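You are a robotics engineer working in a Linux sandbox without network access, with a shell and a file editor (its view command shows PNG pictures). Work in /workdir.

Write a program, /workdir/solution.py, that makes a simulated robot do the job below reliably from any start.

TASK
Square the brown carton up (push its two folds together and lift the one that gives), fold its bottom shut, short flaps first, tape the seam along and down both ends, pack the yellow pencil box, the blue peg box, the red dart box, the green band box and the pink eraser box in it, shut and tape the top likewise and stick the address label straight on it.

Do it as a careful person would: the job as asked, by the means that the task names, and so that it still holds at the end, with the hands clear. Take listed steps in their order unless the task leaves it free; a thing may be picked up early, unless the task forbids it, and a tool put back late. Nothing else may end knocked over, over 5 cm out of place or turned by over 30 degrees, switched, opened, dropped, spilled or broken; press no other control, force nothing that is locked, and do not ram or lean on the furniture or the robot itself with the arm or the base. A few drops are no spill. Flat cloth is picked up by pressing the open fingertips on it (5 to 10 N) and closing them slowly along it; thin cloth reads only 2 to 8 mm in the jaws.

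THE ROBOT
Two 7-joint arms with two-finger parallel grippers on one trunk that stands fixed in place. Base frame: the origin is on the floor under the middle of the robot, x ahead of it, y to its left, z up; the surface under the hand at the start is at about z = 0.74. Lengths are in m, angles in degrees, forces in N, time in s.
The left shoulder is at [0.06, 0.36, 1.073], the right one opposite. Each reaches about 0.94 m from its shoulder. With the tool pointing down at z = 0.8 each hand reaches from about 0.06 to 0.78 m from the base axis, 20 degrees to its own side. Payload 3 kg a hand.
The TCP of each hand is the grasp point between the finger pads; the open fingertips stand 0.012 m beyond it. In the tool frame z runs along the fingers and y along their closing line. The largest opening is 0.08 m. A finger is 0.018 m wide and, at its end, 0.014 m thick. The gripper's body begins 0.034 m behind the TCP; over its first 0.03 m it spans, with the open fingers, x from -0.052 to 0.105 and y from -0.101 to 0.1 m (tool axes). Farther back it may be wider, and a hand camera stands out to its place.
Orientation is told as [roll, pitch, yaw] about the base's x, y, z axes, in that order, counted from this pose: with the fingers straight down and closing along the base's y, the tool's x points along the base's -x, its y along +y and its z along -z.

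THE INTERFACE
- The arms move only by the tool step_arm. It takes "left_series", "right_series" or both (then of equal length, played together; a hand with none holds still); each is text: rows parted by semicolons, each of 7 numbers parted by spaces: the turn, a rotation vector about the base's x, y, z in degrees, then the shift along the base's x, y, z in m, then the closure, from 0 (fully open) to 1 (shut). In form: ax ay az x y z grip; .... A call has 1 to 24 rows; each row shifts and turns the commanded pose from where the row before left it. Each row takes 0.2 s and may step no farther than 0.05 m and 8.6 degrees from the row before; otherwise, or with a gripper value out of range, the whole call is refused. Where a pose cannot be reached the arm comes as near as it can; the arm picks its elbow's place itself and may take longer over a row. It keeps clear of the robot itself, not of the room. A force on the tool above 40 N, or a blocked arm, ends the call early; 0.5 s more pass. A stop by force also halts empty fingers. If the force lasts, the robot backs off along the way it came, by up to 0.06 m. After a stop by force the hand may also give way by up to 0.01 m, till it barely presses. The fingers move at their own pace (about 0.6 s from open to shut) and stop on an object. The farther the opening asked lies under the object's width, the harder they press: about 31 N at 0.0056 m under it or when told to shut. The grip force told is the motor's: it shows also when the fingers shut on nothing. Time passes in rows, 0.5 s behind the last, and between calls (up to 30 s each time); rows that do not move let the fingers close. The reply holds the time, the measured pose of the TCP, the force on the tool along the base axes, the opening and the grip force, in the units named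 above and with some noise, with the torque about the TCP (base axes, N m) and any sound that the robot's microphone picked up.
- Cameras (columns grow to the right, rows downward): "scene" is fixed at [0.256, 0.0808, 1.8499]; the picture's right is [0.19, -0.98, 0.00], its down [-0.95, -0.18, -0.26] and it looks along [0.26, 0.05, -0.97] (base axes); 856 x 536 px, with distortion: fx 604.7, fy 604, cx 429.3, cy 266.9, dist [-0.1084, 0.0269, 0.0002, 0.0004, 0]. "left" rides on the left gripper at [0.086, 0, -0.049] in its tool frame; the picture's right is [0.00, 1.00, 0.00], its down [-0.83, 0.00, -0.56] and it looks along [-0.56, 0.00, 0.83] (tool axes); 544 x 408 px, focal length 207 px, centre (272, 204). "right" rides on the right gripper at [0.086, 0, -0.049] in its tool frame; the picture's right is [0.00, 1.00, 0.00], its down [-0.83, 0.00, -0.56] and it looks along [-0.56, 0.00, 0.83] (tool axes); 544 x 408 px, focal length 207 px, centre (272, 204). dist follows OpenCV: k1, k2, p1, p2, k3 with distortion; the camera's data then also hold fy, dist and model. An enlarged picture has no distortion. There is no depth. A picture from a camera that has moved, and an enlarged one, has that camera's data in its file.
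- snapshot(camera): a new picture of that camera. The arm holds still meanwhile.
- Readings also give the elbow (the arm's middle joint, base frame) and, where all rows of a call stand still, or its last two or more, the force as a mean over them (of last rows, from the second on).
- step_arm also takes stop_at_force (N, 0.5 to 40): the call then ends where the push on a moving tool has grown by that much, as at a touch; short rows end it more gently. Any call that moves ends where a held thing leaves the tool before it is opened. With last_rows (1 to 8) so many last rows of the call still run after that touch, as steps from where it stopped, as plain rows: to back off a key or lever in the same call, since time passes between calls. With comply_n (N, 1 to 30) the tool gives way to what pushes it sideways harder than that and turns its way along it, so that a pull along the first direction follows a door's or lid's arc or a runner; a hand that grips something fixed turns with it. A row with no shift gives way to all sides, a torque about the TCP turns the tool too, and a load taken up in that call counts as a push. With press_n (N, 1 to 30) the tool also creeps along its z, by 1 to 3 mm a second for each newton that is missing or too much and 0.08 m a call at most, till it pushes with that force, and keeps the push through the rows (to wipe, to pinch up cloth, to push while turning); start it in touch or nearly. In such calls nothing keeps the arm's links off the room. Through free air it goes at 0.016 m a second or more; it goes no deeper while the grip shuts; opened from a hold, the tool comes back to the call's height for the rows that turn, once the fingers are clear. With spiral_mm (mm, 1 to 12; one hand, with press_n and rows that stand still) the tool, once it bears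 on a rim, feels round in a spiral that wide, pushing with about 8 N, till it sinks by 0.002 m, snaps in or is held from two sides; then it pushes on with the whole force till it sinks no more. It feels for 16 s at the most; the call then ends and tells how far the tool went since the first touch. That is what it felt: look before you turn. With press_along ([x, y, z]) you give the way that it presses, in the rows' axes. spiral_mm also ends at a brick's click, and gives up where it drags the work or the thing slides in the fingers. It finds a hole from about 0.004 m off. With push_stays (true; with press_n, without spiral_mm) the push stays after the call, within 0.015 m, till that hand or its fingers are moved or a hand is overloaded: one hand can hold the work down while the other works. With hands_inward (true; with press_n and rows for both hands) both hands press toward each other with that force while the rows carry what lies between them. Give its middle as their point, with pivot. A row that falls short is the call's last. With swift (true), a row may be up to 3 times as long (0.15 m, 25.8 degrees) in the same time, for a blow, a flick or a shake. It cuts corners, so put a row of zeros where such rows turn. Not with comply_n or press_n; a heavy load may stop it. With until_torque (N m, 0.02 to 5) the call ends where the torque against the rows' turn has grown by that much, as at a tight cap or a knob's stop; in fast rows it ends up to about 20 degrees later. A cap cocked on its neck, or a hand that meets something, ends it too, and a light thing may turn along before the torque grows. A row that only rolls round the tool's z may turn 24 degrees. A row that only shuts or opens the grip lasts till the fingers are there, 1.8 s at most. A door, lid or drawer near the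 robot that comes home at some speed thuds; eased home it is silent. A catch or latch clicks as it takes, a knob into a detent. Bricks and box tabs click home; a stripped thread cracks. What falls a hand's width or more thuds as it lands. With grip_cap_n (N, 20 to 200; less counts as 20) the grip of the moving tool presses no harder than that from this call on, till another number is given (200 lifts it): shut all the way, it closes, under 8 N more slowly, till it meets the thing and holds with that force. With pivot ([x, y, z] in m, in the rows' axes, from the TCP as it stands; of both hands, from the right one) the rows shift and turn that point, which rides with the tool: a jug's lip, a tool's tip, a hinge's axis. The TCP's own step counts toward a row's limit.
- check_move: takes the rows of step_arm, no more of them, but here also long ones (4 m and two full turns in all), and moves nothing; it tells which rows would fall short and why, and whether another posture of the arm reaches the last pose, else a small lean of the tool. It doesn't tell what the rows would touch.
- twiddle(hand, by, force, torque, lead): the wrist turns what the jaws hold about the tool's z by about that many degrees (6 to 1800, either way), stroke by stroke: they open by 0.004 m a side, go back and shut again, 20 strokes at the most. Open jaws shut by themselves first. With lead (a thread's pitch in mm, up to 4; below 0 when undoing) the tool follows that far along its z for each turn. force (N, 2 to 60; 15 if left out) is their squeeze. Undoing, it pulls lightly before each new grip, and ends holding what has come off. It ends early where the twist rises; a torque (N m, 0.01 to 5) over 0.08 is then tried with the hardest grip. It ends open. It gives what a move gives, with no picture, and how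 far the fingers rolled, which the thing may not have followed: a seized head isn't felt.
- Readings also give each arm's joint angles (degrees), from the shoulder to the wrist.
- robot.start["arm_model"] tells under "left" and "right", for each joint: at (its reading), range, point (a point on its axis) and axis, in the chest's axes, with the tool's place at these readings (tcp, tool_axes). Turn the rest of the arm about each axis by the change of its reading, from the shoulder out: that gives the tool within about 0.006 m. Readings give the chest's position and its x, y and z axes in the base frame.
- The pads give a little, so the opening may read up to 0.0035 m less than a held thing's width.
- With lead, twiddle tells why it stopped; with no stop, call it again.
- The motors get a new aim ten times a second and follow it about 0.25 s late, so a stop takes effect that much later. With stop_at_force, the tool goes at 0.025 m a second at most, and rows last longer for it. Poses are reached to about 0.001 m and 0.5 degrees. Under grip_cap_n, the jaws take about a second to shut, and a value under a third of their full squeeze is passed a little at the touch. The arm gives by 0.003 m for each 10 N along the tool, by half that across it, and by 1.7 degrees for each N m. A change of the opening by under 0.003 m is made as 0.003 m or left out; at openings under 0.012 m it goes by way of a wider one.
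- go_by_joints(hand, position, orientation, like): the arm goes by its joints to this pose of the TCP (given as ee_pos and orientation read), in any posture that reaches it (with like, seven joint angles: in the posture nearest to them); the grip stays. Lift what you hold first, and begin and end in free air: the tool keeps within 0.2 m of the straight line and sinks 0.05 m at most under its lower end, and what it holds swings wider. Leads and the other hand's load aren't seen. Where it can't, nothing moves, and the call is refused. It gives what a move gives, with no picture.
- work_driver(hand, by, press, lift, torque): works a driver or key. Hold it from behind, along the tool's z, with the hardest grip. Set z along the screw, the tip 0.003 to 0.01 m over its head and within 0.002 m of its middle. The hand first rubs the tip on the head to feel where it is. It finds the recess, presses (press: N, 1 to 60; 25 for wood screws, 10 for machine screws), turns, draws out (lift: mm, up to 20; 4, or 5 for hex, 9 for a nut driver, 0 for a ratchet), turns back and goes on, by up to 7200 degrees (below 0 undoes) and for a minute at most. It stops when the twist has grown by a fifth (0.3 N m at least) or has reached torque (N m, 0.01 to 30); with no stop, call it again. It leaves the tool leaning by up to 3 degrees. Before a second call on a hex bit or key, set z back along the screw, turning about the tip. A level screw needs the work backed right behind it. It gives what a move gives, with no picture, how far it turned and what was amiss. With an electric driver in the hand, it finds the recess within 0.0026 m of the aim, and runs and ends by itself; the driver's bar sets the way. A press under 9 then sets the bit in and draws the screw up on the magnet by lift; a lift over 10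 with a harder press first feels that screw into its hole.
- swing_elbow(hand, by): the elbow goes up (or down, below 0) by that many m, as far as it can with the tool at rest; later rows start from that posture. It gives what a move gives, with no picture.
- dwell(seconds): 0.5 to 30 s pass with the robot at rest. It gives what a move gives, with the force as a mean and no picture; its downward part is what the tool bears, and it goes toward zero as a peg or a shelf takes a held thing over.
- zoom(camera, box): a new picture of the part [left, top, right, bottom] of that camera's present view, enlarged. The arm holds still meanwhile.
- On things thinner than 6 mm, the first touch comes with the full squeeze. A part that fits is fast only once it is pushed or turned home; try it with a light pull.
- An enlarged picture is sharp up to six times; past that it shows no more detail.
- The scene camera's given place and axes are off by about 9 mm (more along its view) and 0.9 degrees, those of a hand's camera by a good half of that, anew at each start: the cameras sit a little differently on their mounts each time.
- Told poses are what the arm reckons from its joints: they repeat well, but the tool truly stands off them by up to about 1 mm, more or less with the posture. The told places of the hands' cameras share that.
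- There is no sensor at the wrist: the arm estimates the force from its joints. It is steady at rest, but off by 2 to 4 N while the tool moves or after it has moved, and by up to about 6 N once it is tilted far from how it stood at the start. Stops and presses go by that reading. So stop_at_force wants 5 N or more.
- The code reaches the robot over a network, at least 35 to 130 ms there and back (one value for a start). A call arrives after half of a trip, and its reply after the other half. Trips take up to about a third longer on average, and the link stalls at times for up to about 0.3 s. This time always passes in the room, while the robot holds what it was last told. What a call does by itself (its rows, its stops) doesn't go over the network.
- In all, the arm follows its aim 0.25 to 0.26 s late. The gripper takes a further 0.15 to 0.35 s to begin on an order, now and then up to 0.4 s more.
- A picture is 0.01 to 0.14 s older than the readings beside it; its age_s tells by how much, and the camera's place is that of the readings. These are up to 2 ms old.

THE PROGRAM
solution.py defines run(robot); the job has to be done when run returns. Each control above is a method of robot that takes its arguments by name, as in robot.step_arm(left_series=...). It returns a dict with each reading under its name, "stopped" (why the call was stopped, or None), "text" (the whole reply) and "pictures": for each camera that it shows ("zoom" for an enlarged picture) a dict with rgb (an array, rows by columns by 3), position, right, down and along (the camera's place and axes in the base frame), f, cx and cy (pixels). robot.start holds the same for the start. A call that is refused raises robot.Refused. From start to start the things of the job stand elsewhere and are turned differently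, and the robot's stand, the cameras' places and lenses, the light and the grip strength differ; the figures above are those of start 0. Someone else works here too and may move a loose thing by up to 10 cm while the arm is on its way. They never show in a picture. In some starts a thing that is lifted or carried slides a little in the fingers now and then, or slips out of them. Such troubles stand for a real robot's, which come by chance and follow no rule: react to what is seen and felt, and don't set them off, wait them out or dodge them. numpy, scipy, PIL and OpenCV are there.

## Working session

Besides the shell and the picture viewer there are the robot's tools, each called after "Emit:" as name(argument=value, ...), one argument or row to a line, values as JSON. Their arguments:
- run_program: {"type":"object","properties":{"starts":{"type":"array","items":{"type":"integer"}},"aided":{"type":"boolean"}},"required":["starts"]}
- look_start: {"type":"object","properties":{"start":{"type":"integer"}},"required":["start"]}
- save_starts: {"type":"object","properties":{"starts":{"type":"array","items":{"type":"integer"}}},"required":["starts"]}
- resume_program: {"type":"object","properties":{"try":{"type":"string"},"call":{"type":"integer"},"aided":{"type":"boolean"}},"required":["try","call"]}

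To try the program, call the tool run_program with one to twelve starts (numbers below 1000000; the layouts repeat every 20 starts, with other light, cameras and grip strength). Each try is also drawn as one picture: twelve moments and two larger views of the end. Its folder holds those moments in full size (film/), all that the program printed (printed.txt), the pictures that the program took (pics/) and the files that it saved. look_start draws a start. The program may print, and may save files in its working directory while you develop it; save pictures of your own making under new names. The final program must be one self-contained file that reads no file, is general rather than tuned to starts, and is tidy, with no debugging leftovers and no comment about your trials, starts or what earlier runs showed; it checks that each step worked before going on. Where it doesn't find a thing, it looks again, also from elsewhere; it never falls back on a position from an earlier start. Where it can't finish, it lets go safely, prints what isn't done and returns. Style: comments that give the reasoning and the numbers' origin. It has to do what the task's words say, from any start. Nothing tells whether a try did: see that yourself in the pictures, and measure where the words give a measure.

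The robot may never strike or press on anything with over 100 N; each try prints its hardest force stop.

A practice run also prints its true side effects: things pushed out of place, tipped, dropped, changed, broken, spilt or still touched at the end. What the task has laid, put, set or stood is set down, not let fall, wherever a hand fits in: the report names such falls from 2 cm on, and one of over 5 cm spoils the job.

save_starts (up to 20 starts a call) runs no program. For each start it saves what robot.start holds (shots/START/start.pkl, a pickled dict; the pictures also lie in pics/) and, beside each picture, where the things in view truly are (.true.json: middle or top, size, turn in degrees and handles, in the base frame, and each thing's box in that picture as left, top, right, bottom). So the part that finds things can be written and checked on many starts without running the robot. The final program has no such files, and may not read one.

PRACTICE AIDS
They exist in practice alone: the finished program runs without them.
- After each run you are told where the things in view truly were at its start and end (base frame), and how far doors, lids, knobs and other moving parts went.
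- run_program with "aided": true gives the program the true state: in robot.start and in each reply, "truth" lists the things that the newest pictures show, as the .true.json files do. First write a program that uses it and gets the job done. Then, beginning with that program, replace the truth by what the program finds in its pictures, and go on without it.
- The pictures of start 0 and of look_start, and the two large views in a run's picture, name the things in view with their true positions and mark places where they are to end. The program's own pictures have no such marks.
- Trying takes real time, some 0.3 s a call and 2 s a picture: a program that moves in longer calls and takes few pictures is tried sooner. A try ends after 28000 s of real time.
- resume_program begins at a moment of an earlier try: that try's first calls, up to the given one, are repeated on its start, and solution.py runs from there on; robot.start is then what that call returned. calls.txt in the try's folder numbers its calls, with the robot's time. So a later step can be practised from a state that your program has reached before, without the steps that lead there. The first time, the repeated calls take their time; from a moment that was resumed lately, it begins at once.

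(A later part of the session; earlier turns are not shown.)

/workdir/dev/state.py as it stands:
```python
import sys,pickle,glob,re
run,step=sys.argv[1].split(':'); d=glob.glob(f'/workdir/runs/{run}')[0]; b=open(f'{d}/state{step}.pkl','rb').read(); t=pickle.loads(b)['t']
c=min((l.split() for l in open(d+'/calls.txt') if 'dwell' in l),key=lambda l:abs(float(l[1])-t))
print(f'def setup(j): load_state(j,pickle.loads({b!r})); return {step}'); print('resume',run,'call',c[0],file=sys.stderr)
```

```bash
cd /workdir; ls; ls dev; wc -l dev/*.py; cat dev/mk.sh
```

```text
dev
pics
runs
shots
show_true.py
solution.py
start0
b.sh
cal.pkl
col.py
core.py
devlib.py
dry.py
dryall.sh
dryjob.py
e.sh
fake.py
job.py
keep.py
kin.py
lay.py
mk.sh
mont.py
motion.py
off.py
pv.py
rect.py
ref.pkl
st1.py
st2.py
state.py
stub.py
tcal.py
tcarton.py
tfind.py
things.py
vis.py
vision.py
vision0.py
xlib.py
    58 dev/col.py
   197 dev/core.py
    72 dev/devlib.py
     3 dev/dry.py
    37 dev/dryjob.py
    27 dev/fake.py
   664 dev/job.py
    45 dev/keep.py
    75 dev/kin.py
     6 dev/lay.py
    23 dev/mont.py
   198 dev/motion.py
    41 dev/off.py
    17 dev/pv.py
     6 dev/rect.py
    88 dev/st1.py
    49 dev/st2.py
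     4 dev/state.py
    75 dev/stub.py
     7 dev/tcal.py
    22 dev/tcarton.py
    26 dev/tfind.py
    92 dev/things.py
     9 dev/vis.py
   439 dev/vision.py
   105 dev/vision0.py
   119 dev/xlib.py
  2504 total
#!/bin/bash
# development build: stdin may override things (LAST, def setup(job) -> index of first step); STATE=run:step resumes from a saved state
cd /workdir; { cat dev/core.py dev/motion.py dev/things.py dev/vision.py dev/devlib.py dev/stub.py dev/job.py; echo; echo 'Eyes=TrueEyes; LAST=99
def setup(j): return 0'
if [ -n "$STATE" ]; then python3 dev/state.py $STATE; fi
cat -; cat <<'F'
def run(robot):
    j=Job(robot); j.eyes.job=j; k=setup(j)
    for i,(name,step) in enumerate(j.steps()):
        if i<k or i>LAST: continue
        j.now=name; t=robot.dwell(seconds=.5)['time']; print('##',i,name,f"t={t:.0f}")
        if not globals().get('DRY'): pickle.dump(dump_state(j,t),open(f'state{i}.pkl','wb'))
        try: step()
        except Failed as e: print('ABORT',e); j.show(); j.q(); j.look(A(.48,0,.85),.9); return
F
} > solution.py
```

```bash
cd /workdir/dev; cat core.py; cat motion.py
```

```text
import math
from functools import cached_property
from itertools import combinations, permutations

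import cv2
import numpy as np
from scipy.optimize import least_squares
from scipy.spatial.transform import Rotation

# ---------------------------------------------------------------- geometry

X, Y, Z = np.eye(3)
DOWN = np.diag([-1.0, 1.0, -1.0])  # tool axes at roll = pitch = yaw = 0
TABLE = 0.74


def vec(*values):
    return np.array(values, float)


def unit(v):
    return np.asarray(v, float) / np.linalg.norm(v)


def sin(degrees):
    return np.sin(np.radians(degrees))


def cos(degrees):
    return np.cos(np.radians(degrees))


def heading(degrees):
    return vec(cos(degrees), sin(degrees), 0)


def bearing(way):
    return np.degrees(np.arctan2(way[1], way[0]))


def wrap(degrees, period=360):
    return (degrees + period / 2) % period - period / 2


def rot(axis, degrees):
    return Rotation.from_rotvec(unit(axis) * np.radians(degrees)).as_matrix()


def turn_between(a, b):
    """Rotation vector (degrees, base axes) that takes the axes a to the axes b."""
    return Rotation.from_matrix(b @ np.swapaxes(a, -1, -2)).as_rotvec(degrees=True)


def tool_axes(z, x):
    """Tool axes with the fingers along z and the camera on the side of x."""
    z = unit(z)
    x = unit(x - z * (x @ z))
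    return np.c_[x, np.cross(z, x), z]


def grid(xs, ys, zs):
    return np.array([(x, y, z) for x in xs for y in ys for z in zs], float)


def split(start, goal, step, turn):
    """Poses after start up to goal, in equal steps of at most step m and turn degrees."""
    w = turn_between(start[1], goal[1])
    n = max(1, math.ceil(max(np.linalg.norm(goal[0] - start[0]) / step, np.linalg.norm(w) / turn) - 1e-6))
    return n, lambda f: (start[0] + (goal[0] - start[0]) * f,
                         Rotation.from_rotvec(w * f, degrees=True).as_matrix() @ start[1])


class Failed(Exception):
    """A step did not work; the text says what was seen or felt."""


class NoWay(Failed):
    """No clear way leads to a pose; nothing has moved."""


class Lost(Failed):
    """What a hand carried has slipped out of it."""


# ---------------------------------------------------------------- arm model
# step_arm keeps the arms off each other but not off the room, and the room's wall runs
# close by the left shoulder. So the program carries a model of the arms and chooses, before
# each stretch of work, a posture from which that stretch stays clear of everything.

# Link lengths and ranges are those of robot.start["arm_model"] with all joints turned to zero.
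JOINT_LOW = vec(-164, -99, -164, 6, -164, -33, -209)
JOINT_HIGH = vec(164, 99, 164, 174, 164, 179, 119)
UPPER_ARM, FOREARM, WRIST = vec(0.0825, 0, 0.316), vec(-0.0825, 0, 0.384), vec(-0.088, 0, 0.207)

# Balls (x, y, z, radius) that fill the right arm's outline, link by link; the left arm is its
# mirror image. Each list is told from the joint that carries it, the last from the TCP.
LINK_BALLS = [np.array(balls) for balls in (
    [(0, 0.06, 0, 0.062), (0, -0.06, 0, 0.062), (0, 0, -0.1, 0.062)],
    [(0, 0, 0.1, 0.062), (0, 0, 0.16, 0.06), (0, 0, 0.22, 0.06)],
    [(0, 0.068, 0, 0.056), (0, 0, 0, 0.056), (0, -0.068, 0, 0.056), (-0.05, 0, -0.04, 0.055)],
    [(-0.05, 0, 0.04, 0.055), (-0.0825, 0, 0.1, 0.06), (-0.0825, 0, 0.16, 0.06)],
    [(0, 0.04, -0.18, 0.05), (0, 0.075, -0.13, 0.035), (0, 0.09, -0.08, 0.033), (0, 0.075, 0, 0.055)],
    [(0, 0, 0, 0.052), (-0.045, 0, 0, 0.05), (-0.088, 0, -0.035, 0.048), (-0.088, 0, 0.01, 0.048)],
    [(0, y, z, 0.024) for y in (-0.08, -0.04, 0, 0.04, 0.08) for z in (-0.056, -0.085)]
    + [(0.092, 0, -0.066, 0.026), (-0.04, 0, -0.063, 0.02), (0, 0, -0.125, 0.046), (0, 0, -0.16, 0.046),
       (0, 0, -0.005, 0.017)])]
SHOULDER_BALLS = 6  # so many of them make up the shoulder and the upper arm,
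ARM_BALLS = 21  # and so many the arm without its hand


def about(axis, degrees):
    """Stack of rotations about the y (1) or z (2) axis."""
    c, s = cos(degrees), sin(degrees)
    m = np.zeros(np.shape(c) + (3, 3))
    i, j = (axis + 1) % 3, (axis + 2) % 3
    m[..., axis, axis], m[..., i, i], m[..., j, j], m[..., j, i], m[..., i, j] = 1, c, c, s, -s
    return m


def joint_margin(q):
    return np.minimum(q - JOINT_LOW, JOINT_HIGH - q).min(-1)


class Arm:
    """One arm: its model, the pose it was last told and what it carries."""

    def __init__(self, name, chest):
        self.name = name
        self.sign = 1 if name == "right" else -1
        self.shoulder = chest + vec(0.06, -0.36 * self.sign, 0)
        self.load = np.zeros((0, 4))  # balls round what the hand holds, in tool axes
        self.held = 0.0  # the width of that thing
        self.pose = self.grip = None  # as last told
        self.joints = self.measured = self.force = self.moment = self.width = self.squeeze = None  # as last read

    def carry(self, balls=()):
        """Note what the hand holds from now on; with no balls, that it is empty."""
        self.load = np.reshape(balls, (-1, 4))
        self.held = self.width if len(self.load) else 0.0

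    def links(self, q):
        """Origin and axes of each link, for any stack of postures."""
        axes, R = [], np.eye(3)
        for i in range(7):
            R = R @ (about(1, q[..., i]) if i % 2 else about(2, self.sign * q[..., i]))
            axes.append(R)
        shoulder = self.shoulder + np.zeros(q.shape[:-1] + (3,))
        elbow = shoulder + axes[2] @ UPPER_ARM
        wrist = elbow + axes[3] @ FOREARM
        return [shoulder, shoulder, elbow, elbow, wrist, wrist, wrist + axes[5] @ WRIST], axes

    def balls(self, q):
        """Centres and radii of the balls round the arm and its load."""
        sets = [b * vec(1, self.sign, 1, 1) for b in LINK_BALLS]
        sets[-1] = np.r_[sets[-1], self.load]
        centres = [o[..., None, :] + b[:, :3] @ np.swapaxes(R, -1, -2) for o, R, b in zip(*self.links(q), sets)]
        return np.concatenate(centres, -2), np.concatenate(sets)[:, 3]

    def postures(self, pose):
        """All postures that reach a pose, in closed form, for every second degree of the last joint."""
        q7 = np.arange(JOINT_LOW[6], JOINT_HIGH[6], 2.0)
        hand = pose[1] @ about(2, -self.sign * q7)
        reach = pose[0] - self.shoulder - hand @ WRIST
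        upper, fore = np.linalg.norm(UPPER_ARM), np.linalg.norm(FOREARM)
        with np.errstate(invalid="ignore"):  # out of reach gives NaN, which the last line drops
            q4 = np.degrees(np.arccos(((reach ** 2).sum(1) - upper ** 2 - fore ** 2) / (2 * upper * fore))
                            + np.arcsin(UPPER_ARM[0] / upper) - np.arcsin(FOREARM[0] / fore))
            a, b = about(1, -q4) @ UPPER_ARM + FOREARM, np.einsum("nji,nj->ni", hand, reach)
            roll = np.degrees(np.arcsin(-b[:, 1] / a[:, 0]))
            found = []
            for q5 in (roll, 180 - roll):
                q6 = np.degrees(np.arctan2(a[:, 0] * cos(q5), a[:, 2]) - np.arctan2(b[:, 0], b[:, 2]))
                m = hand @ np.swapaxes(about(1, q4) @ about(2, q5) @ about(1, q6), 1, 2)
                for k in (1, -1):
                    q1, q2, q3 = np.degrees([np.arctan2(k * m[:, 1, 2], k * m[:, 0, 2]), k * np.arccos(m[:, 2, 2]),
                                             np.arctan2(k * m[:, 2, 1], -k * m[:, 2, 0])])
                    found.append(np.c_[wrap(np.c_[self.sign * q1, q2, self.sign * q3, q4, self.sign * q5, q6]), q7])
            found = np.concatenate(found)
            return found[joint_margin(found) > 0]

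    def follow(self, q, poses):
        """Postures along a path of rows, which the arm follows with the least turning of its joints."""
        path = [q]
        for start, goal in zip(poses, poses[1:]):
            n, at = split(start, goal, 0.04, 8)
            for k in range(1, n + 1):
                p, R = at(k / n)
                for _ in range(2):
                    origins, axes = self.links(q)
                    spin = np.stack([A[..., 1] if i % 2 else self.sign * A[..., 2] for i, A in enumerate(axes)], -2)
                    lever = origins[6][..., None, :] - np.stack(origins[:1] * 3 + origins[3:], -2)
                    J = np.concatenate([np.cross(spin, lever), spin], -1)
                    error = np.concatenate([p - origins[6], np.radians(turn_between(axes[6], R))], -1)
                    gain = np.linalg.solve(np.swapaxes(J, -1, -2) @ J + 1e-5 * np.eye(6), error[..., None])
                    q = q + np.degrees(J @ gain)[..., 0]
                path.append(q)
        return np.stack(path, -2)


# ---------------------------------------------------------------- moving


def gap(a, b):
    """Least distance between two sets of balls, for each posture of the first."""
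    apart = np.linalg.norm(a[0][..., :, None, :] - b[0], axis=-1)
    return (apart - a[1][:, None] - b[1]).min((-1, -2))


class Mover:
    """The robot's controls in terms of poses (TCP, tool axes), with the checks that they lack."""

    def __init__(self, robot):
        self.robot = robot
        reading = robot.dwell(seconds=0.5)
        self.left, self.right = (Arm(name, np.array(reading["chest position"])) for name in ("left", "right"))
        self.arms = (self.left, self.right)
        self.sounds = []
        self.wall = 0.51  # y of the room's wall: just beside the left shoulder till it has been seen
        self.leaflet = 0.62  # x of the leaflet's foot, likewise at its nearest
        self.blocks = {}  # things that stand in the way, as (lowest corner, highest corner)
        self.read(reading)
        for arm in self.arms:
            arm.pose = arm.measured
            arm.grip = 1.0 if arm.squeeze > 5 else float(np.clip(1 - arm.width / 0.08, 0, 1))

    def read(self, reply):
        for arm in self.arms:
            turn = Rotation.from_euler("xyz", reply[arm.name + "_orientation"], degrees=True)
            arm.measured = (np.array(reply[arm.name + "_ee_pos"]), turn.as_matrix() @ DOWN)
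            arm.joints = np.array(reply[arm.name + "_joint angles"])
            arm.force = np.array(reply[arm.name + "_ft_force"])
            arm.moment = np.array(reply[arm.name + "_moment"])
            arm.width, arm.squeeze = reply[arm.name + "_width"], reply[arm.name + "_gripper_force"]
        for line in reply["text"].split("\n"):
            if line.startswith("heard"):
                self.sounds += line.split(":", 1)[1].replace(",", " ").split()
        return reply

    def other(self, arm):
        return self.right if arm is self.left else self.left

    def check(self, stopped, moved=()):
        """After a call: raise what went wrong in it."""
        if stopped:
            for arm in moved:
                arm.pose = arm.measured
        for arm in self.arms:
            if arm.width < arm.held / 2 - 0.002 or arm in moved and "left the tool" in (stopped or ""):
                arm.carry()
                raise Lost(f"what the {arm.name} hand held has slipped out of it")
        if stopped:
            raise Failed("the arm was stopped: " + stopped)

    def wait(self, seconds=0.5):
        self.check(self.read(self.robot.dwell(seconds=seconds))["stopped"])

    def rows(self, ways, step=0.045, turn=8.0):
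        """Take one hand, or both in step, through poses (TCP, axes[, closure]), by so many m and degrees a row."""
        ways = {arm: [way] if isinstance(way, tuple) else way for arm, way in ways.items()}
        lines = {arm: [] for arm in ways}
        for i in range(len(next(iter(ways.values())))):
            legs = {arm: split(lines[arm][-1] if i else arm.pose, way[i], step, turn) for arm, way in ways.items()}
            n = max(leg[0] for leg in legs.values())
            for arm, way in ways.items():
                grip = way[i][2] if len(way[i]) > 2 else lines[arm][-1][2] if i else arm.grip
                lines[arm] += [(*legs[arm][1](k / n), grip) for k in range(1, n + 1)]
        self.audit(lines)  # DEV
        for first in range(0, len(next(iter(lines.values()))), 24):
            series = {}
            for arm, line in lines.items():
                text = []
                for p, R, arm.grip in line[first:first + 24]:
                    text.append(" ".join(f"{v:.6f}" for v in (*turn_between(arm.pose[1], R), *(p - arm.pose[0]), arm.grip)))
                    arm.pose = (p, R)
                series[arm.name + "_series"] = "; ".join(text)
            self.check(self.read(self.robot.step_arm(**series))["stopped"], lines)

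    def line(self, arm, poses, **options):
        self.rows({arm: poses}, **options)

    def shift(self, arm, by, **options):
        self.line(arm, (arm.pose[0] + by, arm.pose[1]), **options)

    def jaws(self, arm, opening):
        """Set the opening (m) and wait for the fingers."""
        self.line(arm, (*arm.pose, 1 - opening / 0.08))
        self.wait()

    def off_leaflet(self, points):
        """Distance from the leaflet, a sheet of 0.297 m that leans back by 27 degrees."""
        x, z = points[..., 0], points[..., 2] - TABLE
        return np.maximum(cos(27) * (self.leaflet - x) + sin(27) * z, z - 0.297 * cos(27))

    def room(self, arm, q, in_transit, against=None):
        """Clearance of postures, 1 being ample and 0 a touch or a joint at its end.

        At work the hand is meant to be near things, so then only the arm is kept off them.
        against gives postures of the other arm, where it will not stay as it is.
        """
        centres, radii = arm.balls(q)
        x, y, z = np.moveaxis(centres, -1, 0)
        free = self.off_leaflet(centres)
        free = np.minimum(free, z - TABLE - 0.08)  # the label feeder is the tallest of the low things
        free = np.minimum(free, x + 0.2)  # what stands behind the robot is never seen
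        for low, high in self.blocks.values():
            free = np.minimum(free, np.linalg.norm(np.clip(centres, low, high) - centres, axis=-1))
        free = (free - radii)[..., :None if in_transit else ARM_BALLS].min(-1)
        own = np.linalg.norm(centres[..., ARM_BALLS - 4:, None, :] - centres[..., None, :SHOULDER_BALLS, :], axis=-1)
        own = (own - radii[ARM_BALLS - 4:, None] - radii[:SHOULDER_BALLS]).min((-1, -2))
        other = self.other(arm)
        apart = np.min([gap((centres, radii), other.balls(p)) for p in ([other.joints] if against is None else against)], 0)
        # Nearer than about 0.02 m to itself the robot swings an elbow away, on the left into the wall.
        return np.stack([joint_margin(q) / 20, (self.wall - (y + radii).max(-1)) / 0.025, free / 0.03,
                         (own - 0.015) / 0.04, (apart - 0.02) / 0.04])

    def is_clear(self, arm, postures):
        """Whether the straight way in joint space through postures is free. Its ends may lie near things."""
        if min(map(joint_margin, postures[1:])) < 2:
            return False
        way = np.concatenate([np.linspace(a, b, 4 + int(np.abs(b - a).max() / 5)) for a, b in zip(postures, postures[1:])])
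        tcp = arm.links(way)[0][6]
        gone = np.r_[0, np.cumsum(np.linalg.norm(np.diff(tcp, axis=0), axis=1))]
        room = self.room(arm, way, True)[1:]
        needed = np.minimum(0.4, np.minimum(room[:, :1] + gone / 0.15, room[:, -1:] + (gone[-1] - gone) / 0.15))
        return (room > needed - 0.1).all() and tcp[:, 2].min() > min(tcp[0, 2], tcp[-1, 2]) - 0.03

    def choose(self, arm, poses, against=None):
        """Postures for the first pose, ranked by the clearance on the rows through the others."""
        q = arm.postures(poses[0])
        q = q[(np.abs(q[:, 0]) < 100) & (np.abs(q[:, 2]) < 130)]  # upper arm neither behind the back nor wrung
        if not len(q):
            return q, q[:, 0]
        q = q[::max(1, len(q) // 70)]
        path = arm.follow(q, poses)
        keep = np.unique(np.linspace(0, path.shape[1] - 1, 12).round().astype(int))
        clear = np.minimum(self.room(arm, path[:, keep], False, against).min((0, 2)), joint_margin(path).min(1) / 20)
        # A joint that whirls on a short row tells of a singular posture, where the model can't be trusted.
        clear = np.minimum(clear, (32 - np.abs(np.diff(path, axis=1)).max((1, 2), initial=0)) / 16)
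        order = np.argsort(np.abs(q - arm.joints).sum(1) / 2000 + np.abs(q[:, 2]) / 300 - np.minimum(clear, 1))
        return q[order], clear[order]

    def reach(self, arm, poses, against=None):
        """Go through free air to the first pose, in a posture that suits the rows through the others."""
        poses = [poses] if isinstance(poses, tuple) else poses
        options, clear = self.choose(arm, poses, against)
        goals = options[clear > max(0, clear.max(initial=0) - 0.35)][:6]
        self.plan_note(arm, options, clear, poses, against)  # DEV
        for _ in range(3):
            ways = self.ways(arm, goals, poses[0])
            way = next((w for w in ways if self.is_clear(arm, [arm.joints] + w)), None)
            if way is None:
                break
            try:
                for q in way:
                    self.swing(arm, q)
                return
            except self.robot.Refused as refusal:
                print("  !refused", refusal, np.round(arm.joints), np.round(q))  # DEV
                goals = goals[np.abs(goals - way[-1]).max(1) > 10]
        raise NoWay(f"the {arm.name} arm finds no clear way to {np.round(poses[0][0], 2)}")

    def swing(self, arm, goal):
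        """Go straight in joint space, in pieces so nearly straight for the tool that go_by_joints keeps to them."""
        start = arm.joints
        origins, axes = arm.links(start + (goal - start) * np.linspace(0, 1, 9)[:, None])
        tcp, R = origins[6], axes[6][-1]
        if np.linalg.norm(tcp - np.linspace(tcp[0], tcp[-1], 9), axis=1).max() < 0.12 and \
                tcp[:, 2].min() > min(tcp[0, 2], tcp[-1, 2]) - 0.03 and np.abs(goal - start).max() < 150:
            angles = Rotation.from_matrix(R @ DOWN).as_euler("xyz", degrees=True)
            try:
                reply = self.read(self.robot.go_by_joints(
                    hand=arm.name, position=tcp[-1].tolist(), orientation=angles.tolist(), like=goal.tolist()))
            except self.robot.Refused:  # it refuses wide turns of a loaded hand, but not their halves
                if np.abs(goal - start).max() < 25:
                    raise
            else:
                arm.pose = (tcp[-1], R)
                self.way_note(arm, goal)  # DEV
                return self.check(reply["stopped"], [arm])
        self.swing(arm, (start + goal) / 2)
        self.swing(arm, goal)

    def ways(self, arm, goals, pose):
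        """Ways to the goal postures: straight first, then over higher poses, then by wider and wider detours."""
        yield from ([q] for q in goals)
        for rise in (0.06, 0.12, 0.2):
            above_start = arm.follow(arm.joints, [arm.pose, (arm.pose[0] + rise * Z, arm.pose[1])])[-1]
            for q in goals:
                above_goal = arm.follow(q, [pose, (pose[0] + rise * Z, pose[1])])[-1]
                yield from ([above_goal, q], [above_start, q], [above_start, above_goal, q])
        chance = np.random.default_rng(0)
        for spread in np.linspace(8, 50, 120):
            for q in goals[:3]:
                ends = [arm.follow(p, [at, (at[0] + 0.05 * Z, at[1])])[-1] for p, at in ((arm.joints, arm.pose), (q, pose))]
                yield [ends[0], np.mean(ends, 0) + chance.normal(0, spread, 7), ends[1], q]
```

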